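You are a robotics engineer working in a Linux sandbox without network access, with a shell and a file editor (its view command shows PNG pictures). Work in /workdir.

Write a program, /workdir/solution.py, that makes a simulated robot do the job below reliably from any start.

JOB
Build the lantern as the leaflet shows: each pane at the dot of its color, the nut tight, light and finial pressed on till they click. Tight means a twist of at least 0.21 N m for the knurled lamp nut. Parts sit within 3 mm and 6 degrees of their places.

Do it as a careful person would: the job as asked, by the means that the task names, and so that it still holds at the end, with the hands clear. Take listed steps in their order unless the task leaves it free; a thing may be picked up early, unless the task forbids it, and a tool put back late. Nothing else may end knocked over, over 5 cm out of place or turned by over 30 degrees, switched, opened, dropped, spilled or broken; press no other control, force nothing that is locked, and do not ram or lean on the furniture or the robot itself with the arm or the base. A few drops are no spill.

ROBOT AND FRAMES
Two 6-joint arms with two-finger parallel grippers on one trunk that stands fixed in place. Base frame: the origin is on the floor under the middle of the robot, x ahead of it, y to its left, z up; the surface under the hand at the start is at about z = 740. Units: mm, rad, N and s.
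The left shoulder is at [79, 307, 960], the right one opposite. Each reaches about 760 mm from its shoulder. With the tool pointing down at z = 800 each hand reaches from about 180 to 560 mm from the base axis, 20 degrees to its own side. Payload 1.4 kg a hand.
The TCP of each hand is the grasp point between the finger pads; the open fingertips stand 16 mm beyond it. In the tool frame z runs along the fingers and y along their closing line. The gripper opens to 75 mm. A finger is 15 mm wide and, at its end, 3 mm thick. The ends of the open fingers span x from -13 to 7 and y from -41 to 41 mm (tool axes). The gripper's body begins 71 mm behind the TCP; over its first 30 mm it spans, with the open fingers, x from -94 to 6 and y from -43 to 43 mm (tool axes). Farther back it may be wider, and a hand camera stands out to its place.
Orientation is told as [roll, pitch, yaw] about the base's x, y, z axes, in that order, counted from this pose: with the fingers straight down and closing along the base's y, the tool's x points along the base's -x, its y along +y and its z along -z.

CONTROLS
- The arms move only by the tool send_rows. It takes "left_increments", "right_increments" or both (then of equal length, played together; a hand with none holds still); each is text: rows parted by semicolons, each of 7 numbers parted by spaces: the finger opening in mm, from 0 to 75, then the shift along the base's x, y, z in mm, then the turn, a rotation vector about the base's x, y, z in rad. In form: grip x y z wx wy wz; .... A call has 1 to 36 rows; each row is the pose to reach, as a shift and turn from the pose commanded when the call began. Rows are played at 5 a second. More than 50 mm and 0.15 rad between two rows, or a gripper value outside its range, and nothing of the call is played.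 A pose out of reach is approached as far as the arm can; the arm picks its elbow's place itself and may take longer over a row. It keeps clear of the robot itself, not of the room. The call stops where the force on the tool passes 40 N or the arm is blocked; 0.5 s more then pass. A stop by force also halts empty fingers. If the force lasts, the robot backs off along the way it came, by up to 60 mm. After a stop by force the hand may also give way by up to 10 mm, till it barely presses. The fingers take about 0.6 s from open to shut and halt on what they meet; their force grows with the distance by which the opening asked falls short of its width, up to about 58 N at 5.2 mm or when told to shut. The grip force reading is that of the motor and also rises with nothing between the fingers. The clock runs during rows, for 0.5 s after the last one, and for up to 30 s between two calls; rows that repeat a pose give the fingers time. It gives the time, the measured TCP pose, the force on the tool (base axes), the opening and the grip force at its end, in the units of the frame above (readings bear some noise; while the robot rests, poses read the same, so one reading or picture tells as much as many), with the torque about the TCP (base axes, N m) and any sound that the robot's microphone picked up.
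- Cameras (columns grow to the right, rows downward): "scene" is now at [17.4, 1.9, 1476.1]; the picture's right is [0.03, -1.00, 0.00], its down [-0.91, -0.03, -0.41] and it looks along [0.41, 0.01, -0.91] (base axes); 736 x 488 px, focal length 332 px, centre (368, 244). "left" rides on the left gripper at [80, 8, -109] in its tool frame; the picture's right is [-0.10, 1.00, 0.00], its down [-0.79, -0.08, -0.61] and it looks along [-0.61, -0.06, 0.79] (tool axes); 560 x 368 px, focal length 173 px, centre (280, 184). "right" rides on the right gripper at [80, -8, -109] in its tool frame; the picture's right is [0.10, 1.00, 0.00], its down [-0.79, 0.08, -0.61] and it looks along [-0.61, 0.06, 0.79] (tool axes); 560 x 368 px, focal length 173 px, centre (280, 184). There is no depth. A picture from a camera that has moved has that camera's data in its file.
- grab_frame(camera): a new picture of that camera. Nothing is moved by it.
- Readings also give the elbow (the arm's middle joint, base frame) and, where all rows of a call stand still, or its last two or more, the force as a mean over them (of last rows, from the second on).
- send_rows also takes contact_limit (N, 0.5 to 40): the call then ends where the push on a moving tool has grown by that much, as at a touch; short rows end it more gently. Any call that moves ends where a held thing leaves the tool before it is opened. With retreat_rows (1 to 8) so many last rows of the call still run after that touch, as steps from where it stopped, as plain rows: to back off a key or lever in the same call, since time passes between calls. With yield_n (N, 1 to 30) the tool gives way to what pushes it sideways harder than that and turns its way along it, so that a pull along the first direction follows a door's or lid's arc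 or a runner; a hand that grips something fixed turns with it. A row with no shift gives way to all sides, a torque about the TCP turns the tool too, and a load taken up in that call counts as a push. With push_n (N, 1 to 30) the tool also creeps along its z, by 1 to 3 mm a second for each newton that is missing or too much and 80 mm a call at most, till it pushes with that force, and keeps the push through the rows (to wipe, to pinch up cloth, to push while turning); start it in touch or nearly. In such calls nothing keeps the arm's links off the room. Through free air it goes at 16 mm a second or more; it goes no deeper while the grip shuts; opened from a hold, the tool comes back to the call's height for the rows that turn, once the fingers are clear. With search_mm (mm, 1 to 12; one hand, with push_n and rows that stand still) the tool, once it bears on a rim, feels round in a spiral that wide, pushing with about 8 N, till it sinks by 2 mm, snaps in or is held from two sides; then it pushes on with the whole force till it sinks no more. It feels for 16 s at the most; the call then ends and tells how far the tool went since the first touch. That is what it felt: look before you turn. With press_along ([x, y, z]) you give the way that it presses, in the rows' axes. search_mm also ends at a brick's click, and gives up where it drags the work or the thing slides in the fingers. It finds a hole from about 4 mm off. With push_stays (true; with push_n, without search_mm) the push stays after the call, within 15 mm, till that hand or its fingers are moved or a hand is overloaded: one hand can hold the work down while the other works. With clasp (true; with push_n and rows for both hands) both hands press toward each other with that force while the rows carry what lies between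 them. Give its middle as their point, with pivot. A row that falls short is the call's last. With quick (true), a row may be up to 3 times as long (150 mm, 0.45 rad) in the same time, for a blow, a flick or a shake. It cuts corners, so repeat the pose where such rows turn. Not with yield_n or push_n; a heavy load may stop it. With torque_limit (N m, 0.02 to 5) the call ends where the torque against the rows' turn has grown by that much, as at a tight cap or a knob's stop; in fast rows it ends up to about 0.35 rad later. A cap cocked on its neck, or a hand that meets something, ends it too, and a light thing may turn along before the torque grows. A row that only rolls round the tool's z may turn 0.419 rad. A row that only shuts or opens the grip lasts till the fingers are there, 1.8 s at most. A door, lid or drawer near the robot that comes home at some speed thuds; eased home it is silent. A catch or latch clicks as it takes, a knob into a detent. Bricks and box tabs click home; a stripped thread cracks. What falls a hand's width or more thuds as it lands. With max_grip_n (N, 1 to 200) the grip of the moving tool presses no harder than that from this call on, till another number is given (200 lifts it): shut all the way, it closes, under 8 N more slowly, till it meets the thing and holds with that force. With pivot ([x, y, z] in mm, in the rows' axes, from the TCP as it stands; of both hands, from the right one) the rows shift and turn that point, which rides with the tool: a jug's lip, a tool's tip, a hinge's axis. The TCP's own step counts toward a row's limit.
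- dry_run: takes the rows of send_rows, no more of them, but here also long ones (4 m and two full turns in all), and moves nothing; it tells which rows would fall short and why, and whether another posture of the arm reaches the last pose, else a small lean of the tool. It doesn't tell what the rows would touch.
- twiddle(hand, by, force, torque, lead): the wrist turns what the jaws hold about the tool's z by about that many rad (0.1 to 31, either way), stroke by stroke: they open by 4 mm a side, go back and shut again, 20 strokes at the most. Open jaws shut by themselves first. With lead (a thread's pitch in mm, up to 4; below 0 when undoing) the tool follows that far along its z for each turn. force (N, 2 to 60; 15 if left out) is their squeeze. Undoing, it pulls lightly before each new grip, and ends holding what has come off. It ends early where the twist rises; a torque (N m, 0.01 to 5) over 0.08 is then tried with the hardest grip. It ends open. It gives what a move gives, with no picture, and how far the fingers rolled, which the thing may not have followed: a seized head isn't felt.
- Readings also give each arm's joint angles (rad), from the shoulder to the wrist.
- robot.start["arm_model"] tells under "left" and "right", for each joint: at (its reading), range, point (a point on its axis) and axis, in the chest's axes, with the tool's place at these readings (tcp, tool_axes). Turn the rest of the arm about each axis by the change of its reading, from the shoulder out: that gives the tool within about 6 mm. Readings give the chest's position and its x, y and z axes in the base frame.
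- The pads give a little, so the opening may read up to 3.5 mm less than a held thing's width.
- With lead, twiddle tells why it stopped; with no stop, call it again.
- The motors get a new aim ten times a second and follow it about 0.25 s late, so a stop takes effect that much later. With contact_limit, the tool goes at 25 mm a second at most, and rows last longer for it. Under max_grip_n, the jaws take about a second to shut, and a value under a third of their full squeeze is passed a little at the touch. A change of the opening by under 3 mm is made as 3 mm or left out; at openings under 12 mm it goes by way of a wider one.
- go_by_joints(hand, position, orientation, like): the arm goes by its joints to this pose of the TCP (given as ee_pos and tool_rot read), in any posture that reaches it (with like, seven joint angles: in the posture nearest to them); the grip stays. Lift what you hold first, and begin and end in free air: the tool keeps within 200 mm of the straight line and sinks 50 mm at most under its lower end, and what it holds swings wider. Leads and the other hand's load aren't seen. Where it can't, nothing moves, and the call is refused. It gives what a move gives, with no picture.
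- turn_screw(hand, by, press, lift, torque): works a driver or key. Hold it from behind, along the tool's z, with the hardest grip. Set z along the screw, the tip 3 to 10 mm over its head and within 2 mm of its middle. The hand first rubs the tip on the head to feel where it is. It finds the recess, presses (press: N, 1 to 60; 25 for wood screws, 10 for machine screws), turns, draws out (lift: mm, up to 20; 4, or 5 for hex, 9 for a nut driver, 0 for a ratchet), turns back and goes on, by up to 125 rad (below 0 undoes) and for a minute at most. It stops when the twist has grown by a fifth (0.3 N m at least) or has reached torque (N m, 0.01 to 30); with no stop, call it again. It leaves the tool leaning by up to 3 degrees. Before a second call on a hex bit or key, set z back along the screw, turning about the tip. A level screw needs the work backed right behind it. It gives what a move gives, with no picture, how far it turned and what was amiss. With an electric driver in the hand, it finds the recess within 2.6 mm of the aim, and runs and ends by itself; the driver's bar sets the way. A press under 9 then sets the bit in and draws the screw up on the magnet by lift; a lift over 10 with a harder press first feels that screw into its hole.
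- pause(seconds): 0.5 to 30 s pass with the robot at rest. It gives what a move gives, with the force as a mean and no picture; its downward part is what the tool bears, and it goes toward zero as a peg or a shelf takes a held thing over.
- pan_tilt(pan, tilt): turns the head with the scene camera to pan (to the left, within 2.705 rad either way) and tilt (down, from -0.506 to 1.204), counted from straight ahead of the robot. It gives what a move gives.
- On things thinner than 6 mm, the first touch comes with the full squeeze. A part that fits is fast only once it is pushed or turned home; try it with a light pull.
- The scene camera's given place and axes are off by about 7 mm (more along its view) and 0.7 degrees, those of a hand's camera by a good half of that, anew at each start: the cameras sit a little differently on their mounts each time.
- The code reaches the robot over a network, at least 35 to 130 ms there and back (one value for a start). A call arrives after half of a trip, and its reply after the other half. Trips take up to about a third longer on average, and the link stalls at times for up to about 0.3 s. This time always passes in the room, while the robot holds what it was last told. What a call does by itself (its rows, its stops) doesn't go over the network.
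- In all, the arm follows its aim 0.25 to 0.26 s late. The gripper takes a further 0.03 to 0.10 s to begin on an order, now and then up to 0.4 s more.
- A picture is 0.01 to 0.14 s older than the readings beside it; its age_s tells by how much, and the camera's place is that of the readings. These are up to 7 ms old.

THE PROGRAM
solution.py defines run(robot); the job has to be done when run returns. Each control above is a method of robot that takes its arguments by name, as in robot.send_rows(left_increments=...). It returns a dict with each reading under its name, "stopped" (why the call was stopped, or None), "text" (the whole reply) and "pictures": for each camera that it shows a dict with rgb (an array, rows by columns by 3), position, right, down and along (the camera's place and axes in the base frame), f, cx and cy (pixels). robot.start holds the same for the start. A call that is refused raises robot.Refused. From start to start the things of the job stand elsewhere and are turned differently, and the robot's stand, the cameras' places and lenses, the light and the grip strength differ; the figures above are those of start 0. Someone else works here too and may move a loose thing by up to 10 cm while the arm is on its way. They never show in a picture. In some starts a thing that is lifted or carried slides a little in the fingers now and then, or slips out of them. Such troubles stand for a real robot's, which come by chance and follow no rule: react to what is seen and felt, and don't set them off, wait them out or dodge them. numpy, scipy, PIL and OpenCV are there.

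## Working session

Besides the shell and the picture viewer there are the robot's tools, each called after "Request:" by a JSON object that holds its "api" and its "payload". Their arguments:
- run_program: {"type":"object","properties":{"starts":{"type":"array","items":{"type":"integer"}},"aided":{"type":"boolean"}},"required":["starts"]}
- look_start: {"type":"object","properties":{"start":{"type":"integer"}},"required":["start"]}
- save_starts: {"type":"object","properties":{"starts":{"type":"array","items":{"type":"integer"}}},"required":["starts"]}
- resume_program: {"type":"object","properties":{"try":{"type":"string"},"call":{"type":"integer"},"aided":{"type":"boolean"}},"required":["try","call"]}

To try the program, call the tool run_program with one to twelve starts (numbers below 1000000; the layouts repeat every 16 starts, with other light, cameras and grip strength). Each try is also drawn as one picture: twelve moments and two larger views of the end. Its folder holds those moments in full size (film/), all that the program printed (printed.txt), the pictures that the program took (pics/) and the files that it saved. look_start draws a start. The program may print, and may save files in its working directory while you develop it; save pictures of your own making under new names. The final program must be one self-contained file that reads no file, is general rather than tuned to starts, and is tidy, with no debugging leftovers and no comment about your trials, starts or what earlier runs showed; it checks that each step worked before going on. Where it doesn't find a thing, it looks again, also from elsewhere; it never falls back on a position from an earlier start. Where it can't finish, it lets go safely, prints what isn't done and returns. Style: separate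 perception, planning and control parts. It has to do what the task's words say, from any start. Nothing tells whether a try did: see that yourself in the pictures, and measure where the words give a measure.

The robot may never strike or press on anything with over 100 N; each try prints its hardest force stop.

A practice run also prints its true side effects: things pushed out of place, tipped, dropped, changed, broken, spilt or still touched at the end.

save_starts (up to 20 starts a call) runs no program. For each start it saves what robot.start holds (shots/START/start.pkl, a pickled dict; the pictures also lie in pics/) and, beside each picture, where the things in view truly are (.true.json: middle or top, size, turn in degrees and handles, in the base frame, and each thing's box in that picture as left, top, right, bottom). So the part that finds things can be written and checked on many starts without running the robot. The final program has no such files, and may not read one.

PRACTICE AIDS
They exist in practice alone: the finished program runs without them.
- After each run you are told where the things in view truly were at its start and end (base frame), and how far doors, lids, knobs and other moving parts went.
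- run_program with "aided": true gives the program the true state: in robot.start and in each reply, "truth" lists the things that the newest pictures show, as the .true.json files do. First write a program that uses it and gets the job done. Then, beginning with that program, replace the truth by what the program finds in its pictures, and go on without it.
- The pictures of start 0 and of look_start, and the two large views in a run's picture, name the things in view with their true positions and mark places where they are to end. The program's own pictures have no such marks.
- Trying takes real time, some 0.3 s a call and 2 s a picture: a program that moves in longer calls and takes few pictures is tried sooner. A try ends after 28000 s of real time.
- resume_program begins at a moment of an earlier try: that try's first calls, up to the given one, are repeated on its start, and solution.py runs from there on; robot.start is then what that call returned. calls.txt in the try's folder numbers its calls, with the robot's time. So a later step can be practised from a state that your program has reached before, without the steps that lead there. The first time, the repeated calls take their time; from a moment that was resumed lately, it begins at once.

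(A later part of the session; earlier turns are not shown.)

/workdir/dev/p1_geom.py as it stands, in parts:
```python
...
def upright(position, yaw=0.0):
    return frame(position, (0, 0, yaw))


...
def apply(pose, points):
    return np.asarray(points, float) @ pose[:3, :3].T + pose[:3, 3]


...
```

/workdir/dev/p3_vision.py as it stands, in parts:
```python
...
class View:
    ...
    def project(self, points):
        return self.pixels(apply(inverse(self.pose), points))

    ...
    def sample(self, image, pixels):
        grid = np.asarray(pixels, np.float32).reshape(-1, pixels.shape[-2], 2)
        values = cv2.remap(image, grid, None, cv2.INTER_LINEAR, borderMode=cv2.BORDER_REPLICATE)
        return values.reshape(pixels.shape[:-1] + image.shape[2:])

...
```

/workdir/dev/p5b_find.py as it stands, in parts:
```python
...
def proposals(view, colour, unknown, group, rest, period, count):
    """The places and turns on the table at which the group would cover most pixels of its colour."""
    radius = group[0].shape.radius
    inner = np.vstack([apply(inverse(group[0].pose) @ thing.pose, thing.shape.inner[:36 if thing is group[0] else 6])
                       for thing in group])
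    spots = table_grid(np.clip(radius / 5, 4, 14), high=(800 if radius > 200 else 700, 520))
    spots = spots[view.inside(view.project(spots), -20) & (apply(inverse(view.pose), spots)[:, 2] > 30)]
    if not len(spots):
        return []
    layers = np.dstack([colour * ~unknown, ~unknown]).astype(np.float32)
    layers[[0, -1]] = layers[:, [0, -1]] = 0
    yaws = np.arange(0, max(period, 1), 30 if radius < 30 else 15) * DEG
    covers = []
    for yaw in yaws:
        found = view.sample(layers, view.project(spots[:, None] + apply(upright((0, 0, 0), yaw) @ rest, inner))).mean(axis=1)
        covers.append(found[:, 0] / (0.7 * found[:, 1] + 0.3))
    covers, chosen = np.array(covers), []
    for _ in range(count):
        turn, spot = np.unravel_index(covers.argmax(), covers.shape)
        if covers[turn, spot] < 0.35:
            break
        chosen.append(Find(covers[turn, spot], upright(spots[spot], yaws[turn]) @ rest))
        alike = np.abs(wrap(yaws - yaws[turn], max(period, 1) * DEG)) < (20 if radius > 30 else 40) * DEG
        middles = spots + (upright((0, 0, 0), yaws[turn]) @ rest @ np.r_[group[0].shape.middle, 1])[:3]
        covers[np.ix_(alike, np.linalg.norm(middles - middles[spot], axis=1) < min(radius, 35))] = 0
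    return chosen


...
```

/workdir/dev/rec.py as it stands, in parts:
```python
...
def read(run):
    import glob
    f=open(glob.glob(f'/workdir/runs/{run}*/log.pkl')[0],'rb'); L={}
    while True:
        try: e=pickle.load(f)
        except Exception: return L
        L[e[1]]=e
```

```bash
cd /workdir/dev; cat p6_plan.py p7_control.py p8_skills.py
```

```text
# =============================================================================
# Planning: what is where, free paths, grips and viewpoints.
# =============================================================================

class World:
    """Everything the arms have to keep clear of."""

    FAR = 40.0
    BETWEEN_ARMS = 32.0
    NOBODY = np.zeros((0, 3)), np.zeros(0)

    def __init__(self):
        stand = Shape().box((-200, -400, 600), (160, 400, 895))
        self.things = [Thing("stand", np.eye(4), shape=stand)]
        self.arms = []
        self.lantern = []

    def standing(self, ignore=()):
        """The things that are not in a hand."""
        held = [arm.load for arm in self.arms]
        return [thing for thing in self.things if thing not in held and thing not in ignore]

    def of_kind(self, kind):
        return [thing for thing in self.things if thing.kind == kind]

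    def move(self, group, motion):
        """Note that things which stand together on the table have slid and turned."""
        pose = motion @ group[0].pose
        motion = turned_about(frame((*(pose - group[0].pose)[:2, 3], 0)), pose[:3, 3], UP * rotation_vector(motion)[2])
        for thing in group:
            thing.pose = motion @ thing.pose

    def other(self, arm):
        return next(candidate for candidate in self.arms if candidate is not arm)

    @staticmethod
    def arm_balls(arm, angles, gap, load=None):
        """Centres (poses x balls x 3) and radii of balls that fill the arm; load is (shape, pose in tool)."""
        tool, joints = arm.model.chain(np.atleast_2d(angles))
        balls = Hand.balls(round(gap))
        if load:
            balls = np.vstack([balls, np.c_[apply(load[1], load[0].balls[:, :3]), load[0].balls[:, 3]]])
        hand = balls[:, :3] @ tool[:, :3, :3].transpose(0, 2, 1) + tool[:, None, :3, 3]
        links = [joints[:, 2] + share * (joints[:, 3] - joints[:, 2]) for share in (0.0, 0.25, 0.5, 0.75, 1.0)]
        return np.concatenate([hand, np.stack(links + [joints[:, 4]], axis=1)], axis=1), np.r_[balls[:, 3], [50] * 5, 45]

    def room(self, arm, angles, gap, load=None, ignore=(), others=None):
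        """The least clearance of the arm at each set of joint angles.

        others are balls (centres, radii) that take the place of the other arm as it stands.
        """
        centres, radii = self.arm_balls(arm, angles, gap, load)
        gaps = np.minimum(centres[..., 2] - TABLE - radii, self.FAR)
        extent = (centres - radii[:, None]).min(axis=(0, 1)), (centres + radii[:, None]).max(axis=(0, 1))
        for thing in self.standing(ignore):
            corners = apply(thing.pose, thing.shape.corners)
            if np.any(corners.min(axis=0) > extent[1] + self.FAR) or np.any(corners.max(axis=0) < extent[0] - self.FAR):
                continue
            local = apply(inverse(thing.pose), centres)
            low, high = thing.shape.bounds
            boxed = np.linalg.norm(np.maximum(np.maximum(low - local, local - high), 0), axis=-1)
            near = boxed - radii < gaps
            if near.any():
                distance = np.maximum(thing.shape.clearance(local[near]), np.where(boxed > 0, boxed, -1e6)[near])
                gaps[near] = np.minimum(gaps[near], distance - np.broadcast_to(radii, near.shape)[near])
        room = gaps.min(axis=1)
        if others is None:
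            other = self.other(arm)
            others = self.arm_balls(other, other.angles, other.gap, other.carried)
        points, sizes = others[0].reshape(-1, 3), np.broadcast_to(others[1] + self.BETWEEN_ARMS, others[0].shape[:-1]).ravel()
        near = np.all((points + sizes[:, None] > extent[0] - self.FAR) & (points - sizes[:, None] < extent[1] + self.FAR), axis=1)
        if near.any():
            points, sizes = points[near], sizes[near]
            room = np.minimum(room, [(cdist(pose, points) - sizes - radii[:, None]).min() for pose in centres])
        return room


def column(pose, rise, spacing=15.0):
    """The pose and copies of it straight above, up to rise."""
    return np.array([shifted(pose, UP * z) for z in np.linspace(0, rise, math.ceil(rise / spacing) + 1)])


def plan_route(world, arm, goal, gap, wanted=18.0):
    """A finely sampled path of joint angles from where the arm is to the tool pose goal, or None."""
    rng = np.random.default_rng(0)
    root = arm.model.linkage.root
    vias = [tool_pose(root + heading(turn) * rng.uniform(180, 480) + UP * rng.uniform(0, 170),
                      turn + rng.uniform(-1, 1), rng.uniform(0, 1.1))
            for turn in arm.side * rng.uniform(-1.3, 1.1, 60)]
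    nodes, margin = arm.model.joints(np.concatenate([[goal], column(arm.pose, 210, 35)[1:], column(goal, 210, 35)[1:], vias]))
    if margin[0] < 0:
        return None
    nodes = np.vstack([arm.angles, nodes[:1], nodes[1:][margin[1:] > 0.08]])
    room = world.room(arm, nodes, gap, arm.carried)
    if room[1] < 6:
        return None
    keep = (room > np.minimum(wanted, room[:2].min())) | (np.arange(len(nodes)) < 2)
    nodes, room = nodes[keep], room[keep]
    marks = np.c_[arm.model.tool(nodes)[:, :3, 3], 150 * nodes]
    cost = cdist(marks, marks) + 40
    legs = {}
    for _ in range(80):
        distance, previous = dijkstra(cost, indices=1, return_predecessors=True)
        if not np.isfinite(distance[0]):
            break
        stops = [0]
        while stops[-1] != 1:
            stops.append(previous[stops[-1]])
        for a, b in zip(stops, stops[1:]):
            if (a, b) not in legs:
                leg = np.linspace(nodes[a], nodes[b], math.ceil(cost[a, b] / 18) + 1)
                tips = arm.model.tool(leg)[:, :3, 3]
                needed = np.min([room[end] - 1.5 + 0.2 * np.linalg.norm((tips - marks[end, :3])[:, :2], axis=1)
                                 for end in (0, 1)], axis=0)
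                if np.any(world.room(arm, leg, gap, arm.carried) < np.minimum(needed, wanted)):
                    cost[a, b] = cost[b, a] = np.inf
                    break
                legs[a, b] = leg
        else:
            return [legs[pair] for pair in zip(stops, stops[1:])]
    return None


class Grip:
    """A way to hold a part: the tool's pose in the part's axes."""

    PINCH = np.array([0.0, 0.0, 10.0])

    def __init__(self, pose, width, cost=0.0):
        self.pose, self.width, self.cost = pose, width, cost
        self.opening = min(width + 22, Hand.OPEN)


@functools.lru_cache
def grips_of(kind):
    handling = HANDLING[kind]
    yaws = np.array({"post": (30, 90), "roof": (0, 20, 40)}.get(kind, (0,))) * DEG
    grips = [Grip(tool_pose(UP * height, yaw, tilt * DEG) @ frame(-Grip.PINCH), handling.width, abs(tilt - handling.tilt) / 40)
             for height in handling.heights for yaw in yaws for tilt in range(-60, 125, 5)]
    return sorted(grips, key=lambda grip: grip.cost)


def best_reach(world, arm, thing, pose, grip, rise, turns=None):
    """The cheapest (cost, tool pose) to have the thing at pose in this grip and to go up by rise, or None."""
    turns = turns or HANDLING[thing.kind].turns
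    tools = pose @ np.array([upright((0, 0, 0), k * 2 * math.pi / turns) for k in range(turns)]) @ grip.pose
    angles, margin = arm.model.joints(np.stack([tools, frame(UP * rise) @ tools]))
    margin = margin.min(axis=0)
    costs = 4 * np.maximum(0, 0.35 - margin) + 0.15 * (angles[0, :, 4:] ** 2).sum(axis=1)
    best = None
    for k in np.argsort(costs):
        if margin[k] > 0.08 and (best is None or costs[k] < best[0]):
            path = arm.model.joints(column(shifted(tools[k], UP * 4), rise - 4))[0]
            room = world.room(arm, path, grip.opening, ignore=[thing], others=World.NOBODY)
            cost = costs[k] + 0.1 * max(0, 14 - room[1:].min())
            if room.min() > 3.5 and (best is None or cost < best[0]):
                best = cost, tools[k]
    return best


def viewpoints(world, arm, points, ray_cost, distances, downs=(15, 28, 40, 55), others=None):
    """Tool poses from which the hand's camera has the points in view, best first.

    ray_cost rates a direction of the line of sight; downs are the depressions (degrees) to try.
    """
    target, mount = points.mean(axis=0), arm.model.mount()
    rays, tools, costs, ray_of = [], [], [], []
    for turn, down in itertools.product(np.arange(-140, 141, 20) * DEG, np.array(downs) * DEG):
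        rays.append(heading(turn) * math.cos(down) - UP * math.sin(down))
        for aside, above in itertools.product((-0.7, -0.35, 0.0, 0.35, 0.7), (0.15, 0.45)):
            tool = tool_pose((0, 0, 0), turn + aside, 53 * DEG - down + above)
            for distance in distances:
                tools.append(shifted(tool, target - rays[-1] * distance - tool[:3, :3] @ mount[:3, 3]))
                costs.append(distance / 100 + 0.3 * abs(aside))
                ray_of.append(len(rays) - 1)
    angles, margin = arm.model.joints(np.array(tools))
    usable = np.flatnonzero(margin > 0.08)
    rated = {ray: ray_cost(rays[ray]) for ray in {ray_of[k] for k in usable}}
    costs = np.array(costs) + 4 * np.maximum(0, 0.25 - margin) + 0.2 * np.abs(angles - arm.angles).max(axis=1)
    for k in sorted(usable, key=lambda k: costs[k] + rated[ray_of[k]]):
        if np.isfinite(rated[ray_of[k]]) and in_view(arm, tools[k], points) \
                and world.room(arm, angles[k], arm.gap, arm.carried, others=others)[0] > 20:
            yield tools[k]


def in_view(arm, tool, points):
    """Whether the points are in the hand camera's picture, and clear of its own fingers."""
    camera = tool @ arm.model.mount()
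    local = apply(inverse(camera), points)
    return np.all(np.abs(local[:, :2]) < local[:, 2:] * (1.3, 0.85)) and not np.any(
        Hand.shape(arm.side, round(arm.gap)).hides(apply(inverse(tool), points), arm.model.mount()[:3, 3], 3.0))


# =============================================================================
# Control: the link to the robot, and the arms.
# =============================================================================

class Trouble(Exception):
    """A step did not go as planned."""


class Dropped(Trouble):
    """The held part has left the hand."""


class Link:
    """Passes calls to the robot and keeps its latest readings."""

    def __init__(self, robot):
        self.robot, self.readings = robot, robot.start
        self.clicks = 0

    def call(self, control, **arguments):
        try:
            self.readings = getattr(self.robot, control)(**arguments)
        except self.robot.Refused as refusal:
            raise Trouble(f"{control} was refused: {refusal}") from refusal
        self.clicks += any(line.startswith("heard") and ("snap" in line or "click" in line)
                           for line in self.readings["text"].splitlines())
        return self.readings

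    def picture(self, camera):
        return View(self.robot.grab_frame(camera=camera)["pictures"][camera])


class Arm:
    """One arm. Poses are true ones; joint angles are as the motors read them."""

    LEAD = np.array([10, 14, 14, 26, 16, 16]) * 1e-3
    STIFFNESS = np.array([400.0, 500.0, 400.0, 65.0, 50.0, 50.0])
    DRAG = 3.0
    CREEP = 3.2
    MOST_ROWS = 26

    def __init__(self, link, name):
        self.link, self.name, self.side = link, name, SIDES[name]
        self.model = Calibration(self.side, link.readings["chest position"])
        self.grip = min(self.gap, Hand.OPEN)
        self.load, self.in_tool, self.width = None, None, 0.0
        self.told_mount = inverse(self.read_pose) @ View(link.readings["pictures"][name]).told

    def reading(self, key):
        return self.link.readings[f"{self.name}_{key}"]

    @property
    def read_pose(self):
        return frame(self.reading("ee_pos"), Rotation.from_euler("xyz", self.reading("tool_rot")).as_matrix() @ TOOL_DOWN)

    @property
    def angles(self):
        return self.model.linkage.joints(self.read_pose)[0]

    @property
    def pose(self):
        return self.model.tool(self.angles)

    @property
    def gap(self):
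        return float(self.reading("finger_gap"))

    @property
    def carried(self):
        return (self.load.shape, self.in_tool) if self.load else None

    def picture(self):
        view = self.link.picture(self.name)
        view.angles = self.model.linkage.joints(view.told @ inverse(self.told_mount))[0]
        view.tool = self.model.tool(view.angles)
        view.pose = view.tool @ self.model.mount()
        view.blockers = [(Hand.shape(self.side, round(self.gap)), inverse(self.model.mount()), 1.5)]
        return view

    @property
    def upward_force(self):
        return float(self.link.readings.get(self.name + "_mean force", self.reading("wrist_force"))[2])

    def send(self, rows, grip=None, **options):
        """Play rows of joint angles as steps from the present ones; tells whether a limit ended it."""
        self.grip = self.grip if grip is None else float(np.clip(grip, 0, Hand.OPEN))
        start = self.read_pose
        for poses in np.array_split(self.model.linkage.chain(rows)[0], math.ceil(len(rows) / self.MOST_ROWS)):
            text = ";".join(" ".join(f"{value:.5f}" for value in (self.grip, *difference(pose, start)))
                            for pose in poses)
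            reply = self.link.call("send_rows", **{self.name + "_increments": text}, **options)
            start = poses[-1]
            if self.load and self.gap < self.width - min(5.0, 0.7 * self.width):
                raise Dropped(f"the {self.load.name} has left the {self.name} hand")
            if reply["stopped"] and ("contact_limit" in options or "torque_limit" in options):
                return True
            if reply["stopped"] or "out of reach" in reply["text"]:
                raise Trouble(f"the {self.name} arm was held up: {reply['stopped'] or 'out of reach'}")
        return False

    def paced(self, path, speed):
        """Rows that follow a finely sampled path of joint angles at speed (mm/s), easing in and out."""
        poses = self.model.linkage.chain(path)[0]
        steps = np.array([difference(b, a) for a, b in zip(poses, poses[1:])])
        cost = np.maximum(np.linalg.norm(steps[:, :3], axis=1) / (speed / 5),
                          np.maximum(np.linalg.norm(steps[:, 3:], axis=1), np.abs(np.diff(path, axis=0)).max(axis=1))
                          / min(0.13, speed / 1000))
        progress = np.r_[0, np.cumsum(cost + 1e-9)]
        pace = np.ones(math.ceil(progress[-1]))
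        if len(pace) > 2:
            pace = np.r_[0.4, pace[1:], 0.6, 0.25]
        marks = np.cumsum(pace) / pace.sum() * progress[-1]
        return np.column_stack([np.interp(marks, progress, joint) for joint in path.T])

    def follow(self, legs, speed, **options):
        """Move along paths of joint angles, one after the other."""
        rows = np.vstack([self.paced(leg, speed) for leg in legs] + [legs[-1][-1]] * 2)
        return self.send(rows, **options)

    def glide(self, target, speed=120.0, **options):
        """Move the tool in a straight line."""
        path, margin = self.model.joints(straight_line(self.pose, target))
        if margin[1:].min() < min(0.0, margin[0]):
            raise Trouble(f"the {self.name} arm cannot go straight there")
        return self.follow([path], speed, **options)

    def come_down(self, target, share=1.0):
        """Reach a near target from above, each joint always from the same side, so that its friction repeats."""
        here, there, above = self.model.joints(np.array([self.pose, target, shifted(target, UP * 8)]))[0]
        way = np.copysign(np.maximum(np.abs(above - there), self.LEAD), above - there + 1e-3)
        self.send(here + (there - here) * share + way * np.array([[0.7], [1], [1], [0.6], [0.25], [0], [0], [0]]))

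    def settle(self, target, point, tolerance, tries=8):
        """Come down again and again till a point of the tool is that near its place, seen from above."""
        for attempt in range(tries):
            self.come_down(target, 1.0 if attempt < 2 else 0.6)
            miss = apply(self.pose, point) - apply(target, point)
            if length(miss[:2]) < tolerance * (1 + attempt / tries) and abs(miss[2]) < 1.5:
                break

    def _downward(self):
        """The change of the joints for each mm that the tool goes down."""
        here, below = self.model.joints(np.array([self.pose, shifted(self.pose, -UP * 10)]))[0]
        return (below - here) / 10

    def sink(self, depth, force=3.0):
        """Go down by about depth, or till something is in the way; tells how far it went."""
        top = self.pose[2, 3]
        while (left := depth - (top - self.pose[2, 3])) > 2:
            before, rows = self.pose[2, 3], int(np.clip(left / self.CREEP, 1, 12))
            way = unit(self.model.linkage.chain(self.angles + self._downward())[0][:3, 3] - self.read_pose[:3, 3])
            self.send(np.tile(self.angles, (rows, 1)), push_n=force, press_along=way.round(4).tolist())
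            if before - self.pose[2, 3] < 0.3 * rows * self.CREEP:
                break
        return top - self.pose[2, 3]

    def press(self, depth, force, done=lambda: False, step=1.5):
        """Press straight down in small steps, up to that depth or force; tells how far it went.

        The wrist is softer than the other joints, so a mere step down would also push sideways.
        The aim is therefore skewed in step with the force.
        """
        top, met = self.pose[2, 3], 0.0
        for _ in range(40):
            tool, axes, points = self.model.linkage.chain(self.angles)
            levers = np.cross(axes, tool[:3, 3] - points)[:, 2]
            give, down = -levers * 1e-3 / self.STIFFNESS, self._downward()
            grown = max(self.upward_force - self.DRAG, 0.0) - met
            met += grown
            if top - self.pose[2, 3] >= depth or met >= force or done():
                break
            self.send(np.tile(self.angles + down * step + (give + down * (levers @ give)) * grown, (3, 1)))
        return top - self.pose[2, 3]

    def set_grip(self, gap, **options):
        self.send(np.tile(self.angles, (2, 1)), gap, **options)


# =============================================================================
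# Control: what the two arms do together.
# =============================================================================

class Crew:
    """Moves, picks and places; while one hand works, the other one's camera watches from the side."""

    HOVER = 50.0
    SHOWS = 0.42

    def __init__(self, world):
        self.world = world

    def go(self, arm, tool, gap=None, make_way=True):
        gap = arm.grip if gap is None else gap
        legs = plan_route(self.world, arm, tool, arm.gap if arm.load else max(gap, arm.gap))
        if legs is None and make_way:
            self.park(self.world.other(arm))
            return self.go(arm, tool, gap, False)
        if legs is None:
            raise Trouble(f"no free way for the {arm.name} arm")
        arm.follow(legs, 220, grip=gap)

    def park(self, arm):
        self.go(arm, tool_pose((230, 400 * arm.side, 1030), 20 * DEG * arm.side, 25 * DEG), make_way=False)

    def pick(self, arm, thing, grip, tool):
        """Take the thing with the tool at about this pose, and lift it."""
        self.go(arm, shifted(tool, UP * self.HOVER), grip.opening)
        round_one = HANDLING[thing.kind].turns > 6 and lean_of(thing.pose) < 0.3
        for radius in (8.0, 3.0):
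            motion, fit = locate([arm.picture()], [thing], self.world.standing(), radius, 0.0 if round_one else radius * DEG)
            note('located', thing.name, fit.quality(), fit.counts, difference(motion @ thing.pose, thing.pose))
            if fit.quality() < self.SHOWS:
                raise Trouble(f"the {thing.name} is not where it was")
            pose = motion @ thing.pose
            tool = shifted(tool, (pose - thing.pose)[:3, 3]) if round_one else motion @ tool
            thing.pose = pose
            if radius > 5:
                arm.glide(shifted(tool, UP * self.HOVER * 0.6), 80)
                arm.glide(shifted(tool, UP * 10), 60)
                arm.glide(tool, 25)
        note('miss', difference(tool, arm.pose)[:3])
        arm.set_grip(0, max_grip_n=HANDLING[thing.kind].squeeze)
        note('shut', brief(arm))
        arm.load, arm.width, arm.in_tool = thing, arm.gap, inverse(arm.pose) @ thing.pose
        arm.in_tool[1, 3] = inverse(grip.pose)[1, 3]
        arm.glide(shifted(arm.pose, UP * self.HOVER), 80)
        seen = fit_load([arm.picture()], thing.kind, arm.in_tool, arm.model.mount(), [], self.world.standing())
        note('in hand', seen.part, difference(seen.in_tool, arm.in_tool), brief(arm))
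        arm.in_tool = seen.in_tool

    def watch(self, arm, tool, tip):
        """Bring the other hand's camera to where it best sees what the worker's own cannot: how far off the tip is."""
        world, watcher = self.world, self.world.other(arm)
        held = Thing(arm.load.kind, tool @ arm.in_tool)
        things = world.standing() + [Thing("hand", tool, shape=Hand.shape(arm.side, round(arm.gap)))]
        point = apply(held.pose, tip)
        depth = unit(point - (tool @ arm.model.mount())[:3, 3])

        def ray_cost(ray):
            points, tangents = visible_edges([held], things, point - ray * 170)
            weights = 1 / (1 + (np.linalg.norm(points - point, axis=1) / 30) ** 2)
            gain = weights @ (unit(np.cross(ray, tangents)) @ depth) ** 2
            return -1.2 * math.log(gain) + abs(ray[2] + 0.45) if gain > 1.5 else np.inf

        others = world.arm_balls(arm, arm.model.joints(np.array([tool, arm.pose]))[0], arm.gap + 20, arm.carried)
        points = point + np.array(list(itertools.product((-12, 12), (-12, 12), (-35, 15))))
        for spot in itertools.islice(viewpoints(world, watcher, points, ray_cost, (150, 190, 240, 300), others=others), 6):
            if plan_route(world, watcher, spot, watcher.gap):
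                note('watch from', spot[:3, 3], ray_cost(unit(points.mean(axis=0) - (spot @ watcher.model.mount())[:3, 3])))
                return self.go(watcher, spot, make_way=False)
        note('no watcher')

    def measure(self, arm, slide=2.5):
        """See how the held part stands to the lantern. Gives the motion from the reckoned tool to the true one."""
        world = self.world
        views = [arm.picture(), world.other(arm).picture()]
        views[1].blockers.append((Hand.shape(arm.side, round(arm.gap)), inverse(views[1].pose) @ views[0].tool, 2.0))
        dump('measure', world, arm, views)
        seen = fit_load(views, arm.load.kind, arm.in_tool, arm.model.mount(), world.lantern, world.standing(), slide)
        note('  lantern', difference(seen.slid @ world.lantern[0].pose, world.lantern[0].pose)[[0, 1, 5]],
             'dG', difference(seen.in_tool, arm.in_tool), 'drift', difference(seen.tool, views[0].tool)[:3])
        world.move(world.lantern, seen.slid)
        arm.in_tool = seen.in_tool
        return seen.tool @ inverse(views[0].tool)

    def align(self, arm, place, tip, tolerance, tries=5):
        """Bring the held part to a place on the lantern, till its tip is seen to be right."""
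        drift = np.eye(4)
        for attempt in range(tries):
            goal = self.world.lantern[0].pose @ place
            if attempt:
                arm.settle(inverse(drift) @ goal @ inverse(arm.in_tool), apply(arm.in_tool, tip), 0.8 * tolerance)
            drift = self.measure(arm, 2.5 if attempt else 6.0)
            pose, goal = drift @ arm.pose @ arm.in_tool, self.world.lantern[0].pose @ place
            miss = apply(pose, tip) - apply(goal, tip)
            note('align', miss, difference(pose, goal)[3:] / DEG)
            if length(miss[:2]) < tolerance * (1 + attempt / tries) and abs(miss[2]) < 2:
                break
        return drift

    def bring(self, arm, place, entry, tip):
        """Carry the held part to just above its place; gives the place as turned to suit the arm."""
        world, thing, base = self.world, arm.load, self.world.lantern[0]
        reach = best_reach(world, arm, thing, base.pose @ place, Grip(inverse(arm.in_tool), arm.width), entry + 25)
        if reach is None:
            raise Trouble(f"the {thing.name} cannot be set down in this grip")
        tool = reach[1]
        place = inverse(base.pose) @ tool @ arm.in_tool
        self.go(arm, shifted(tool, UP * (entry + 25)))
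        self.watch(arm, shifted(tool, UP * (entry + 4)), tip)
        arm.glide(shifted(tool, UP * (entry + 9)), 50)
        return place

    def release(self, arm, rise=HOVER, wider=16.0):
        thing, arm.load = arm.load, None
        thing.pose = arm.pose @ arm.in_tool
        arm.set_grip(arm.gap + wider, max_grip_n=200)
        arm.glide(shifted(arm.pose, UP * rise), 80)
        return thing
```

```bash
cd /workdir/dev; cat x1.py bench.py rec.py lib.py load.py geo.py tr.sh; cat ../tmp/d1.py; cat ../solution.py; ls ../shots ../shots/3 ../shots/3/pics; ls ../runs
```

```text
"""exploration helpers"""
def fit_mount(view,cal,gap):
    shape=Shape(); full=Hand.shape(cal.side,gap); shape._edge(full.points,full.tangents)
    grid=np.array(list(itertools.product(np.arange(-8,8.1,.7),np.arange(-8,8.1,.7),np.arange(-10,10.1,2))))
    M=cal.MOUNTS[cal.side]; P=np.tile(inverse(M),(len(grid),1,1)); P[:,:3,3]-=grid
    g=grid[view.match(shape.points,shape.tangents,P).argmax()]
    return fit_edges([(view,shape,[])],lambda x:[inverse(M@frame(x[:3],x[3:]))],cal.SPREAD[12:18],np.r_[g,0,0,0],(2,1.5,1.2,1.2))
def sight(view,B,wide):
    T0=inverse(view.pose)@B; P,Tg=view.edges(SHAPES['base'],T0)
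    g=np.arange(-wide,wide+.1,0.5)*DEG
    H=np.array([frame(turn=(a,b,c))@T0 for a in g for b in g for c in((-.05,0,.05) if wide>4 else (0,))])
    T1=H[view.match(P[::2],Tg[::2],H).argmax()]
    f=fit_edges([(view,SHAPES['base'],[])],lambda x:[nudged(T1,x)],[10,10,10,.1,.1,.1],reaches=(5,4,3,2,1.5,1.2))
    return nudged(T1,f.values),f
def radial(arm,p): return azimuth(np.asarray(p)[:2]-arm.model.linkage.root[:2])
def jmove(arm,T,speed=200):
    q,m=arm.model.joints(T); assert m>0,('unreachable',T[:3,3],m)
    return arm.follow([np.linspace(arm.angles,q,40)],speed)
def park(arm): jmove(arm,tool_pose((200,500*arm.side,1020),55*DEG*arm.side,10*DEG))
def calibrate(arm,B,note):
    r=radial(arm,B[:3,3])
    for k,(back,z,rel,tilt) in enumerate([(60,1000,0,25),(40,990,-50,25),(40,990,50,25),(0,990,0,45),(130,980,0,5),(100,930,-40,30),(100,930,40,30),(90,900,0,45),(90,900,60,15),(90,900,-60,15)]):
        h=r+rel*DEG; p=B[:3,3]-heading(r if rel==0 else r+rel*DEG*.5)*back; p[2]=z
        T=tool_pose(p,h,tilt*DEG)
        if arm.model.joints(T)[1]<0.05: note('skip',k); continue
        jmove(arm,T) if k==0 else arm.glide(T,200)
        v=arm.picture(); T,f=sight(v,B,9 if k<2 else 4)
        d=difference(v.pose@T,B); note(arm.name,k,'%.2f'%f.support[0],d[:3].round(1),(d[3:]/DEG).round(2))
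        if f.support[0]>0.45: arm.model.learn(v.angles,T,B)
    T=arm.pose; arm.glide(shifted(T,UP*(1000-T[2,3])-heading(r)*30),200)
def setup(robot,bxy):
    link=Link(robot); A={h:Arm(link,h) for h in SIDES}; B=upright([*bxy,BASE_TOP])
    for h,a in A.items():
        f=fit_mount(View(robot.start['pictures'][h]),a.model,75); a.model.set_mount(f.values,f.covariance); park(a)
    for a in A.values(): calibrate(a,B,robot.note); park(a)
    return link,A,B
def save(robot,A,B,**kw):
    pickle.dump(dict(n=robot.n,B=B,arms={h:{k:v for k,v in a.__dict__.items() if k!='link'} for h,a in A.items()},**kw),open('ck%d.pkl'%robot.n,'wb')); robot.note('checkpoint')
def restore(robot,path):
    d=pickle.load(open(path,'rb')); robot.n=d['n']; link=Link(robot); A={}
    for h,s in d['arms'].items(): A[h]=Arm.__new__(Arm); A[h].__dict__=s; A[h].link=link; s.setdefault('load',None); s.setdefault('in_tool',None); s.setdefault('width',0)
    return link,A,d['B'],d
def cam_at(arm,target,dist,yaw,tilt,below):
    """tool pose whose camera sees target at dist, along a ray 'below' deg from the vertical"""
    T=tool_pose((0,0,0),yaw*DEG,tilt*DEG); ray=heading(yaw*DEG)*math.sin(below*DEG)-UP*math.cos(below*DEG)
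    return shifted(T,np.array(target)-ray*dist-(T@arm.model.mount())[:3,3])
def hop(arm,T,z=900,speed=200):
    P=arm.pose; z=max(z,T[2,3],P[2,3]); W=[P,shifted(P,UP*(z-P[2,3])),shifted(T,UP*(z-T[2,3])),T]
    q,m=arm.model.joints(np.concatenate([straight_line(a,b) for a,b in zip(W,W[1:])]))
    if m.min()<0.02: return 'unreachable'
    return arm.follow(q,speed)
def brief(arm,r=None):
    r=r or arm.link.readings; h=arm.name
    return 'p %s F %s T %s gap %.1f/%.0f %s'%(arm.pose[:3,3].round(1),np.round(r.get(h+'_mean force',r[h+'_wrist_force']),1),np.round(r[h+'_ft_torque'],2),arm.gap,r[h+'_grip_force'],extra(r))
def extra(r):
    return ' | '.join(l for l in r['text'].split('\n') if not l.startswith(('left_','right_','clock','chest','head','left joints','right joints')))
def hold(arm,n=3,**kw): return arm.send(np.tile(arm.angles,(n,1)),**kw)
def cam_pose(arm,cam,yaw,tilt):
    T=tool_pose((0,0,0),yaw*DEG,tilt*DEG); return shifted(T,np.array(cam)-(T@arm.model.mount())[:3,3])

def world0(A,B):
    W=World(); W.arms=list(A.values()); T=W.things
    T.append(Thing('base',B)); W.lantern=[T[-1]]
    for k,p in dict(light=(319.7,-183.5),cap=(234.3,-110.4),nut=(235.9,-189.3),bead=(396.2,-387),tube=(510.4,-386.2)).items(): T.append(Thing(k,upright((*p,739.5))))
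    T.append(Thing('roof',upright((253.2,249.7,739.5),-30.6*DEG)))
    d=unit([-0.9,0.43,0]); T.append(Thing('finial',frame((201.5,-337,748.3),np.column_stack([np.cross(UP,d),UP,d]))))
    R=upright((448.2,200.2,739.5),-75.9*DEG); T.append(Thing('post rack',R))
    for x in (-48,0,48):
        for y in (-24,24): T.append(Thing('post',R@upright((x,y,23.3),120*DEG)))
    R=upright((432.9,-228.2,739.5),12.2*DEG); T.append(Thing('pane rack',R))
    for k,c in enumerate('orange purple green red blue yellow'.split()): T.append(Thing('pane',R@upright((0,85-34*k,6)),c))
    T.append(Thing('leaflet',np.eye(4),shape=Shape().box((600,-420,740),(800,120,1020))))
    return W
def keep(robot,A,B,W,**kw):
    pickle.dump(dict(n=robot.n,B=B,lantern=[W.things.index(t) for t in W.lantern],things=[(t.kind,t.pose,t.name,None if t.kind in SHAPES else t.shape) for t in W.things[1:]],arms={h:{k:(v if k!='load' or v is None else W.things.index(v)) for k,v in a.__dict__.items() if k!='link'} for h,a in A.items()},**kw),open('ck%d.pkl'%robot.n,'wb')); robot.note('checkpoint')
def back(robot,path):
    link,A,B,d=restore(robot,path); W=World(); W.arms=list(A.values()); W.things+=[mk(t) for t in d["things"]]
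    W.lantern=[W.things[k] for k in d['lantern']]
    for a in A.values(): a.load=a.load and W.things[a.load]
    return link,A,B,W,d
def tilt_of(g): return math.atan2(math.hypot(*g[:2,2]),-g[2,2])/DEG

def plan(W,A,t,goal,rise,arms=None,tilts=None):
    for g in grips_of(t.kind):
        if tilts and round(tilt_of(g.pose)) not in tilts: continue
        for a in arms or A.values():
            p=best_reach(W,a,t,t.pose,g,50); q=p and best_reach(W,a,t,goal,g,rise)
            if q: return a,g,p[1]
_R=[None]
def note(*a):
    if _R[0]: _R[0].note(*[np.round(x,2) if isinstance(x,(np.ndarray,float)) else x for x in a])
def begin(robot):
    _R[0]=rec.Recorder(robot); return _R[0]
def where(W,arm,D,place): return (inverse(W.lantern[0].pose@place)@D@arm.pose@arm.in_tool)[:3,3]
def dump(tag,W,arm,views):
    if _R[0]:
        d=dict(tag=tag,n=_R[0].n,things=[(t.kind,t.pose,t.name,None if t.kind in SHAPES else t.shape) for t in W.standing()[1:]],lantern=[W.standing()[1:].index(t) for t in W.lantern],
               kind=arm.load and arm.load.kind,in_tool=arm.in_tool,mount=arm.model.mount(),side=arm.side,gaps=(arm.gap,W.other(arm).gap),mounts=(arm.model.mount(),W.other(arm).model.mount()),poses=[v.pose for v in views],tools=[v.tool for v in views])
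        with open('dumps.pkl','ab') as f: pickle.dump(d,f)
def install(C,A,t,place,entry,arms=None,tip=(0,0,0),tol=0.7,tilts=None,force=0,gates=(),stop=False,rise=50,tries=5):
    W=C.world
    if not any(a.load for a in A.values()):
        arm,g,tool=plan(W,A,t,W.lantern[0].pose@place,entry+25,arms,tilts); note('PLAN',t.name,arm.name,tilt_of(g.pose))
        C.pick(arm,t,g,tool)
    arm=[a for a in A.values() if a.load][0]
    place=C.bring(arm,place,entry,tip)
    if stop: return arm,place
    for gate in (entry,*gates):
        if gate!=entry:
            note('sank',arm.sink(where(W,arm,D,place)[2]-gate-10))
        for k in range(tries):
            D=C.align(arm,shifted(place,UP*(gate+3.5)),tip,tol); h=where(W,arm,D,place)[2]
            d=arm.press(h-max(gate-6,1.5),3.5,step=2); note('enter',d,where(W,arm,D,place),brief(arm))
            if h-d<max(gate-4.5,2.5): break
            D=C.measure(arm); note('blocked',where(W,arm,D,place)); arm.glide(shifted(arm.pose,UP*9),40)
        else: raise Trouble('not in')
    h=where(W,arm,D,place)[2]
    if h>15: d=arm.sink(h-6); note('sank',d,where(W,arm,D,place),brief(arm))
    c=arm.link.clicks; d=arm.press(where(W,arm,D,place)[2]+(4 if force else -1),force or 4,lambda:arm.link.clicks>c,2); note('pressed',d,where(W,arm,D,place),brief(arm))
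    D=C.measure(arm); note('end',where(W,arm,D,place))
    C.release(arm,rise); t.pose=W.lantern[0].pose@place; W.lantern.append(t)
def pane_place(a): return upright(heading(a*DEG)*68*math.cos(30*DEG),(a+90)*DEG)
ANG=dict(orange=0,yellow=60,green=120,blue=180,purple=240,red=300)
"""offline replay of measurements"""
def loads(path):
    f=open(path,'rb')
    while True:
        try: yield pickle.load(f)
        except EOFError: return
def mk(t):
    if t[3] is not None and not hasattr(t[3],'hulls'): t=(*t[:3],Shape().solid(t[3].corners))
    return Thing(*t)
def cases(run,tag='measure'):
    import rec
    L=rec.read(run)
    for d in loads(glob.glob(f'/workdir/runs/{run}*/dumps.pkl')[0]):
        if d['tag']!=tag: continue
        k=len(d['poses']); d['pics']=[list(L[d['n']-k+1+i][3]['pictures'].values())[0] for i in range(k)]; d['run']=run
        yield d
def scene(d):
    vs=[View(p) for p in d['pics']]
    for v,P,T,g,M,s in zip(vs,d['poses'],d['tools'],d['gaps'],d['mounts'],(d['side'],-d['side'])):
        v.pose=P.copy(); v.tool=T; v.blockers=[(Hand.shape(s,round(g)),inverse(M),1.5)]
    if len(vs)>1: vs[1].blockers.append((Hand.shape(d['side'],round(d['gaps'][0])),inverse(vs[1].pose)@vs[0].tool,2.0))
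    things=[mk(t) for t in d['things']]
    return vs,things,[things[k] for k in d['lantern']]
def overlay(v,group,things,sc=2,half=None,centre=None,label=None):
    im=cv2.resize(v.rgb[:,:,::-1].clip(0,255).astype(np.uint8),None,fx=sc,fy=sc,interpolation=cv2.INTER_CUBIC)
    for i,t in enumerate(group):
        for p in v.project(Outline(v,[t],things).points): cv2.circle(im,tuple(int(round(x)) for x in (p+0.5)*sc-0.5),1,(255,0,255) if i else (255,255,0),-1)
    if half:
        h=np.broadcast_to(half,2); c=np.clip(v.project(group[0].middle if centre is None else centre),h,v.size-h).astype(int); im=im[(c[1]-h[1])*sc:(c[1]+h[1])*sc,(c[0]-h[0])*sc:(c[0]+h[0])*sc].copy()
    im=im[::-1,::-1].copy() if v.focal<250 else im
    if label: cv2.putText(im,str(label),(3,14),0,0.5,(0,255,255),1)
    return im
"""dev: recording proxy"""
import pickle,time,numpy as np
class Recorder:
    def __init__(s,robot,n=0):
        s.robot=robot; s.start=robot.start; s.Refused=robot.Refused; s.n=n; s.f=open('log.pkl','wb'); s.t=open('trace.txt','w',buffering=1); s.last=robot.start; s.t0=time.time()
        pickle.dump(('start',n,{},robot.start),s.f)
    def note(s,*a):
        print('[%d]'%s.n,*a,file=s.t)
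    def __getattr__(s,name):
        def call(**kw):
            s.n+=1
            try: r=getattr(s.robot,name)(**kw)
            except s.Refused as e:
                s.note('REFUSED',name,e); raise
            pickle.dump((name,s.n,kw,r),s.f); s.f.flush()
            if 'clock' in r: s.last=r
            if r.get('stopped'): s.note('stopped:',r['stopped'])
            for l in r.get('text','').split('\n'):
                if 'sound' in l or 'heard' in l: s.note(l)
            return r
        return call
def read(run):
    import glob
    f=open(glob.glob(f'/workdir/runs/{run}*/log.pkl')[0],'rb'); L={}
    while True:
        try: e=pickle.load(f)
        except Exception: return L
        L[e[1]]=e
exec(open('/workdir/dev/load.py').read())
exec(compile(open('/workdir/dev/x1.py').read(),'/workdir/dev/x1.py','exec'))
exec(open('/workdir/dev/bench.py').read())
import rec
import os
for _f in sorted(os.listdir('/workdir/dev')):
    if _f[0]=='p' and _f[1].isdigit() and _f.endswith('.py'):
        exec(compile(open('/workdir/dev/'+_f).read(),'/workdir/dev/'+_f,'exec'))
exec(open('/workdir/dev/geo.py').read())
"""dev helpers: shape refinement and drawing"""
import sys,pickle,time,glob
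np.set_printoptions(precision=3,suppress=True,linewidth=200)
def raw_edges(sh,eye):
    s=sh.solids; sh.solids=[]
    try: return sh.edges_from(eye)
    finally: sh.solids=s
def refine_shape(make,par,free,obs,iters=5,reach=1.6,pose_sd=(5,5,5,.1,.1,.1),prior=2.0,verbose=True):
    """obs: list of [view, T_in_camera, others]; poses are refined in place"""
    par=dict(par)
    for it in range(iters):
        sh=make(**par); shp=[make(**{**par,k:par[k]+0.002}) for k in free]
        H=np.eye(len(free))/prior**2; g=np.zeros(len(free)); keep=[]; allr=[]
        for o in obs:
            v,T=o[:2]; eye=inverse(T)[:3,3]
            P,Tg=raw_edges(sh,eye); loc=apply(T,P)
            m=~sh.hides(P,eye,-0.1)&~v.blocked(loc)
            for s2,T2 in (o[2] if len(o)>2 else []):
                b=inverse(T2); m&=~s2.hides(apply(b,loc),b[:3,3],0.8)
            if m.sum()<8: keep.append(None); continue
            px=v.pixels(loc[m]); n=v.normals(loc[m],Tg[m]@T[:3,:3].T)
            off,cl=v.find_edges(px,n,reach); w=cl/(1+(off/(0.4*reach))**2)**2/0.4**2
            Jp=np.column_stack([((v.pixels(apply(nudged(T,d),P[m]))-px)*n).sum(1)/1e-4 for d in np.eye(6)*1e-4])
            Js=[]
            for s2 in shp:
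                Q=raw_edges(s2,eye)[0]
                Js.append(((v.pixels(apply(T,Q[m]))-px)*n).sum(1)/0.002 if len(Q)==len(P) else np.zeros(m.sum()))
            Js=np.column_stack(Js); Js[np.abs(Js)>50]=0
            A=np.linalg.inv(Jp.T@(Jp*w[:,None])+np.diag(1/np.array(pose_sd)**2)); Bm=Jp.T@(Js*w[:,None]); bp=Jp.T@(w*off)
            H+=Js.T@(Js*w[:,None])-Bm.T@A@Bm; g+=Js.T@(w*off)-Bm.T@A@bp; keep.append((A,Bm,bp)); allr.append(off[cl>0.5])
        d=np.linalg.solve(H,g)
        for k,x in zip(free,d): par[k]+=x
        for o,k in zip(obs,keep):
            if k: o[1]=nudged(o[1],k[0]@(k[2]-k[1]@d))
    if verbose:
        sd=np.sqrt(np.diag(np.linalg.inv(H)))
        print('mad %.3f'%np.median(np.abs(np.concatenate(allr))),' '.join('%s=%.2f(%.2f)'%(k,par[k],s) for k,s in zip(free,sd)))
    return par
def draw(view,items,sc=2,box=None,half=None,label=None):
    im=cv2.resize(view.rgb[:,:,::-1].clip(0,255).astype(np.uint8),None,fx=sc,fy=sc,interpolation=cv2.INTER_CUBIC)
    for i,(sh,T) in enumerate(items):
        P,_=sh.edges_from(inverse(T)[:3,3]); P=P[~view.blocked(apply(T,P))]
        for p in view.pixels(apply(T,P)): cv2.circle(im,tuple(int(round(v)) for v in (p+0.5)*sc-0.5),1,[(255,0,255),(255,255,0),(0,0,255)][i%3],-1)
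    if half:
        c=view.pixels(apply(items[0][1],items[0][0].corners.mean(0))) if box is None else np.array(box)
        c=np.clip(c,half,view.size-half).astype(int); h=np.broadcast_to(half,2); box=(c[0]-h[0],c[1]-h[1],c[0]+h[0],c[1]+h[1])
    im=im if box is None else im[box[1]*sc:box[3]*sc,box[0]*sc:box[2]*sc].copy()
    if label: cv2.putText(im,str(label),(3,14),0,0.5,(0,255,255),1)
    return im
def sheet(name,ims,cols):
    h=max(t.shape[0] for t in ims); w=max(t.shape[1] for t in ims); rows=-(-len(ims)//cols)
    W=np.zeros((h*rows,w*cols,3),np.uint8)
    for i,t in enumerate(ims): W[i//cols*h:i//cols*h+t.shape[0],i%cols*w:i%cols*w+t.shape[1]]=t
    cv2.imwrite('/workdir/tmp/'+name+'.png',W)
def pics(run): return {e[1]:e for e in pickle.load(open(glob.glob(f'/workdir/runs/{run}/log.pkl')[0],'rb')) if e[0]=='pic'}
def views(run,A,ns=None):
    """views of a recorded run with calibrated poses"""
    import rec; out={}
    for n,e in rec.read(run).items():
        if e[0]=='grab_frame' and (ns is None or n in ns):
            c=e[2]['camera']; v=View(e[3]['pictures'][c]); v.name=c
            if c!='scene':
                a=A[c]; v.angles=a['model'].linkage.joints(v.told@inverse(a['told_mount']))[0]; v.tool=a['model'].tool(v.angles); v.pose=v.tool@a['model'].mount()
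                v.blockers=[(Hand.shape(a['side'],round(min(75,last[c+'_finger_gap']))),inverse(a['model'].mount()),1.5)]; v.readings=last
            out[n]=v
        elif 'clock' in e[3]: last=e[3]
    return out
#!/bin/bash
# tr.sh run [pattern-to-exclude]
sed 's/  */ /g; s/\[ /\[/g; s/ \]/\]/g' /workdir/runs/$1*/trace.txt | grep -vE "${2:-^$}" | cut -c1-${3:-170}
import sys; sys.path.insert(0,'/workdir/dev')
from lib import *
ims=[]
for s in map(int,sys.argv[1:]):
    d=pickle.load(open(f'shots/{s}/start.pkl','rb')); v=View(d['pictures']['scene']); t0=time.process_time()
    col=colour_maps(v); things=[Thing('stand',np.eye(4))]; out=[]
    for kind in ('base','roof','pane rack','post rack','leaflet','light','tube','bead','cap','nut','finial'):
        g=as_delivered(kind); t1=time.process_time(); F=search(v,col,g,things,LOOKS[kind][1][:1])
        if not F: out.append(kind+' none'); continue
        nxt=[f.score for f in F if length((f.pose-F[0].pose)[:3,3])>25]
        out.append('%s %.2f/%.2f (%.1fs)'%(kind,F[0].score,max(nxt or [0]),time.process_time()-t1))
        if F[0].score>0.2:
            for t in g: t.pose=F[0].pose@t.pose
            things+=g
    print(s,'; '.join(out))
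    ims.append(overlay(v,things[1:],things,2)[100:820,240:1320])
sheet('m',[cv2.resize(i,None,fx=.7,fy=.7,interpolation=cv2.INTER_AREA) for i in ims],2)
import sys; sys.path.insert(0,'/workdir/dev')
from lib import *
def run(robot):
    robot=begin(robot); link,A,B,W,d=back(robot,'/workdir/runs/025_start0/ck817.pkl'); C=Crew(W)
    arm=A['left']; nut=arm.load; place=d['place']; G=arm.in_tool.copy()
    S=dict(axis=apply(arm.pose@G,(0,0,0)),T0=arm.pose); lo,hi=-85*DEG,85*DEG
    def at_(p): return turned_about(S['T0'],S['axis'],UP*p)
    def arc(a,b): return arm.model.joints(np.array([at_(p) for p in np.linspace(a,b,20)]))[0]
    def off(): return (arm.pose@G)[:3,3]-S['axis']
    def down(): return unit(arm.model.linkage.chain(arm.angles+arm._downward())[0][:3,3]-arm.read_pose[:3,3]).round(4).tolist()
    def angle(): return difference(arm.pose,S['T0'])[5]
    at=0; stop=False
    for s in range(16):
        stop=arm.follow([arc(at,lo)],130,push_n=3,press_along=down(),torque_limit=0.15); note('turn',stop,angle()/DEG,off(),brief(arm))
        if stop: break
        arm.load=None; arm.set_grip(38); note('open',off(),brief(arm))
        arm.follow([arc(lo,hi+0.2)],130); note('back',off())
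        arm.follow([arc(angle(),hi)],100); note('forth',off())
        arm.set_grip(0,max_grip_n=40); arm.load=nut; arm.in_tool=G.copy(); note('shut',off(),brief(arm)); at=hi
        if s%3==0:
            D=C.measure(arm); note('at',where(W,arm,D,place))
            sh=apply(inverse(D)@W.lantern[0].pose@place,UP*where(W,arm,D,place)[2])-S['axis']; note('axis',sh); S['axis']=S['axis']+sh; S['T0']=shifted(S['T0'],sh)
    D=C.measure(arm); note('at',where(W,arm,D,place),yaw_of(W.lantern[0].pose)/DEG)
    for k in range(8):
        a=angle(); stop=arm.send(arc(a,a-0.1)[[4,9,14,19,19,19]],push_n=8,press_along=down()); note('tighten',angle()/DEG,off(),brief(arm))
        D=C.measure(arm); note('at',where(W,arm,D,place),yaw_of(W.lantern[0].pose)/DEG)
        if abs(arm.reading('ft_torque')[2])>0.45: break
    C.release(arm); nut.pose=W.lantern[0].pose@place; W.lantern.append(nut)
    keep(robot,A,B,W)
../shots:
0
1
10
11
12
13
14
15
2
3
4
5
6
7
8
9

../shots/3:
pics
start.pkl

../shots/3/pics:
000_left.json
000_left.png
000_left.true.json
000_right.json
000_right.png
000_right.true.json
000_scene.json
000_scene.png
000_scene.true.json
002_start5
003_start3
003_start5
004_start0
004_start1
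004_start14
004_start3
004_start5
004_start8
005_start0
006_start0
007_start0
008_start0
009_start0
010_start0
011_start0
012_start0
013_start0
014_start0
015_start0
016_start0
017_start0
018_start0
019_start0
020_start0
021_start0
022_start0
023_start0
024_start0
025_start0
026_start0
027_start0
```

```bash
cd /workdir; python - <<'E'
import re
s=open('dev/p5b_find.py').read()
s=s.replace("""        found = view.sample(layers, view.project(spots[:, None] + apply(upright((0, 0, 0), yaw) @ rest, inner))).mean(axis=1)
""","""        pixels = view.project(spots[:, None] + apply(upright((0, 0, 0), yaw) @ rest, inner))
        found = np.vstack([view.sample(layers, part).mean(axis=1) for part in np.array_split(pixels, 2)])
""")
open('dev/p5b_find.py','w').write(s)
E
python tmp/d1.py 3 9 14 5 && echo OK; cat shots/3/pics/000_scene.true.json | head -c 3000; nproc
```

```text
3 base 0.73/0.12 (1.4s); roof 0.64/0.12 (0.7s); pane rack 0.10/0.08 (1.2s); post rack 0.62/0.08 (1.4s); leaflet 0.35/0.22 (1.0s); light 0.59/0.16 (0.2s); tube 0.24/0.23 (0.1s); bead 0.56/0.00 (0.3s); cap 0.24/0.12 (0.2s); nut 0.16/0.14 (0.2s); finial 0.33/0.23 (1.7s)
9 base 0.78/0.16 (0.7s); roof 0.77/0.28 (0.5s); pane rack 0.28/0.10 (0.7s); post rack 0.09/0.09 (0.9s); leaflet 0.47/0.42 (0.7s); light 0.66/0.30 (0.2s); tube 0.36/0.22 (0.1s); bead 0.66/0.00 (0.2s); cap 0.33/0.18 (0.2s); nut 0.27/0.20 (0.2s); finial 0.19/0.08 (1.3s)
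14 base 0.78/0.11 (0.9s); roof 0.71/0.10 (0.5s); pane rack 0.07/0.07 (0.8s); post rack 0.51/0.09 (1.0s); leaflet 0.41/0.33 (0.8s); light 0.66/0.21 (0.2s); tube 0.60/0.16 (0.1s); bead 0.61/0.00 (0.2s); cap 0.21/0.15 (0.2s); nut 0.56/0.17 (0.2s); finial 0.39/0.33 (1.7s)
5 base 0.74/0.12 (0.9s); roof 0.72/0.13 (0.5s); pane rack 0.09/0.06 (0.9s); post rack 0.62/0.07 (1.0s); leaflet 0.42/0.26 (1.0s); light 0.62/0.26 (0.1s); tube 0.65/0.19 (0.1s); bead 0.57/0.00 (0.2s); cap 0.24/0.21 (0.2s); nut 0.53/0.16 (0.2s); finial 0.35/0.16 (1.2s)
OK
{"time_s": 0.0, "things": [{"name": "diffuser tube", "centre": [256.0, 72.0, 770.0], "size": [38.0, 38.0, 60.0], "yaw": 62.0, "tilt": 0, "foot_top_z": [740.0, 800.0], "box": [361, 248, 380, 274]}, {"name": "lantern post", "centre": [456.0, 362.0, 807.0], "size": [19.0, 22.0, 120.0], "yaw": -78.0, "tilt": 0, "foot_top_z": [747.0, 867.0], "box": [259, 125, 279, 160]}, {"name": "lantern post", "centre": [466.0, 316.0, 807.0], "size": [19.0, 22.0, 120.0], "yaw": -78.0, "tilt": 0, "foot_top_z": [747.0, 867.0], "box": [282, 126, 298, 161]}, {"name": "lantern post", "centre": [476.0, 269.0, 807.0], "size": [19.0, 22.0, 120.0], "yaw": -78.0, "tilt": 0, "foot_top_z": [747.0, 867.0], "box": [304, 127, 318, 161]}, {"name": "lantern post", "centre": [503.0, 373.0, 807.0], "size": [19.0, 22.0, 120.0], "yaw": -78.0, "tilt": 0, "foot_top_z": [747.0, 867.0], "box": [263, 108, 281, 143]}, {"name": "lantern post", "centre": [513.0, 326.0, 807.0], "size": [19.0, 22.0, 120.0], "yaw": -78.0, "tilt": 0, "foot_top_z": [747.0, 867.0], "box": [285, 109, 301, 144]}, {"name": "lantern post", "centre": [523.0, 279.0, 807.0], "size": [19.0, 22.0, 120.0], "yaw": -78.0, "tilt": 0, "foot_top_z": [747.0, 867.0], "box": [306, 110, 320, 145]}, {"name": "red resin pane", "centre":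 [533.0, -238.0, 793.0], "size": [57.0, 4.0, 95.0], "yaw": 20.0, "tilt": 0, "foot_top_z": [746.0, 841.0], "box": [529, 157, 549, 198]}, {"name": "orange resin pane", "centre": [498.0, -142.0, 793.0], "size": [57.0, 4.0, 95.0], "yaw": 20.0, "tilt": 0, "foot_top_z": [746.0, 841.0], "box": [483, 160, 501, 201]}, {"name": "yellow resin pane", "centre": [555.0, -303.0, 793.0], "size": [57.0, 4.0, 95.0], "yaw": 20.0, "tilt": 0, "foot_top_z": [746.0, 841.0], "box": [558, 155, 580, 196]}, {"name": "green resin pane", "centre": [521.0, -206.0, 793.0], "size": [57.0, 4.0, 95.0], "yaw": 20.0, "tilt": 0, "foot_top_z": [746.0, 841.0], "box": [514, 158, 533, 199]}, {"name": "blue resin pane", "centre": [544.0, -270.0, 793.0], "size": [57.0, 4.0, 95.0], "yaw": 20.0, "tilt": 0, "foot_top_z": [746.0, 841.0], "box": [543, 156, 565, 197]}, {"name": "purple resin pane", "centre": [510.0, -174.0, 793.0], "size": [57.0, 4.0, 95.0], "yaw": 20.0, "tilt": 0, "foot_top_z": [746.0, 841.0], "box": [499, 159, 517, 200]}, {"name": "lantern roof", "centre": [307.0, 418.0, 751.0], "size": [176.0, 152.0, 22.0], "yaw": 118.0, "tilt": 0, "foot_top_z": [740.0, 762.0], "box": [191, 176, 269, 242]}, {"name": "roof cap", "centre": [329.0, -203.0, 745.0], "size": [40.0, 40.0, 10.0], "yaw": 118.0, "tilt": 0, "foot_top_z": [740.0, 750.0], "box": [491, 257, 510, 275]}, {"name": "resin bead", "centre": [264.0, 162.0, 749.0], "size": [24.0, 24.0, 18.0], "yaw": -143.0, "tilt": 0, "foot_top_z": [740.0, 758.0], "box": [326, 245, 337, 257]}]}2
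```

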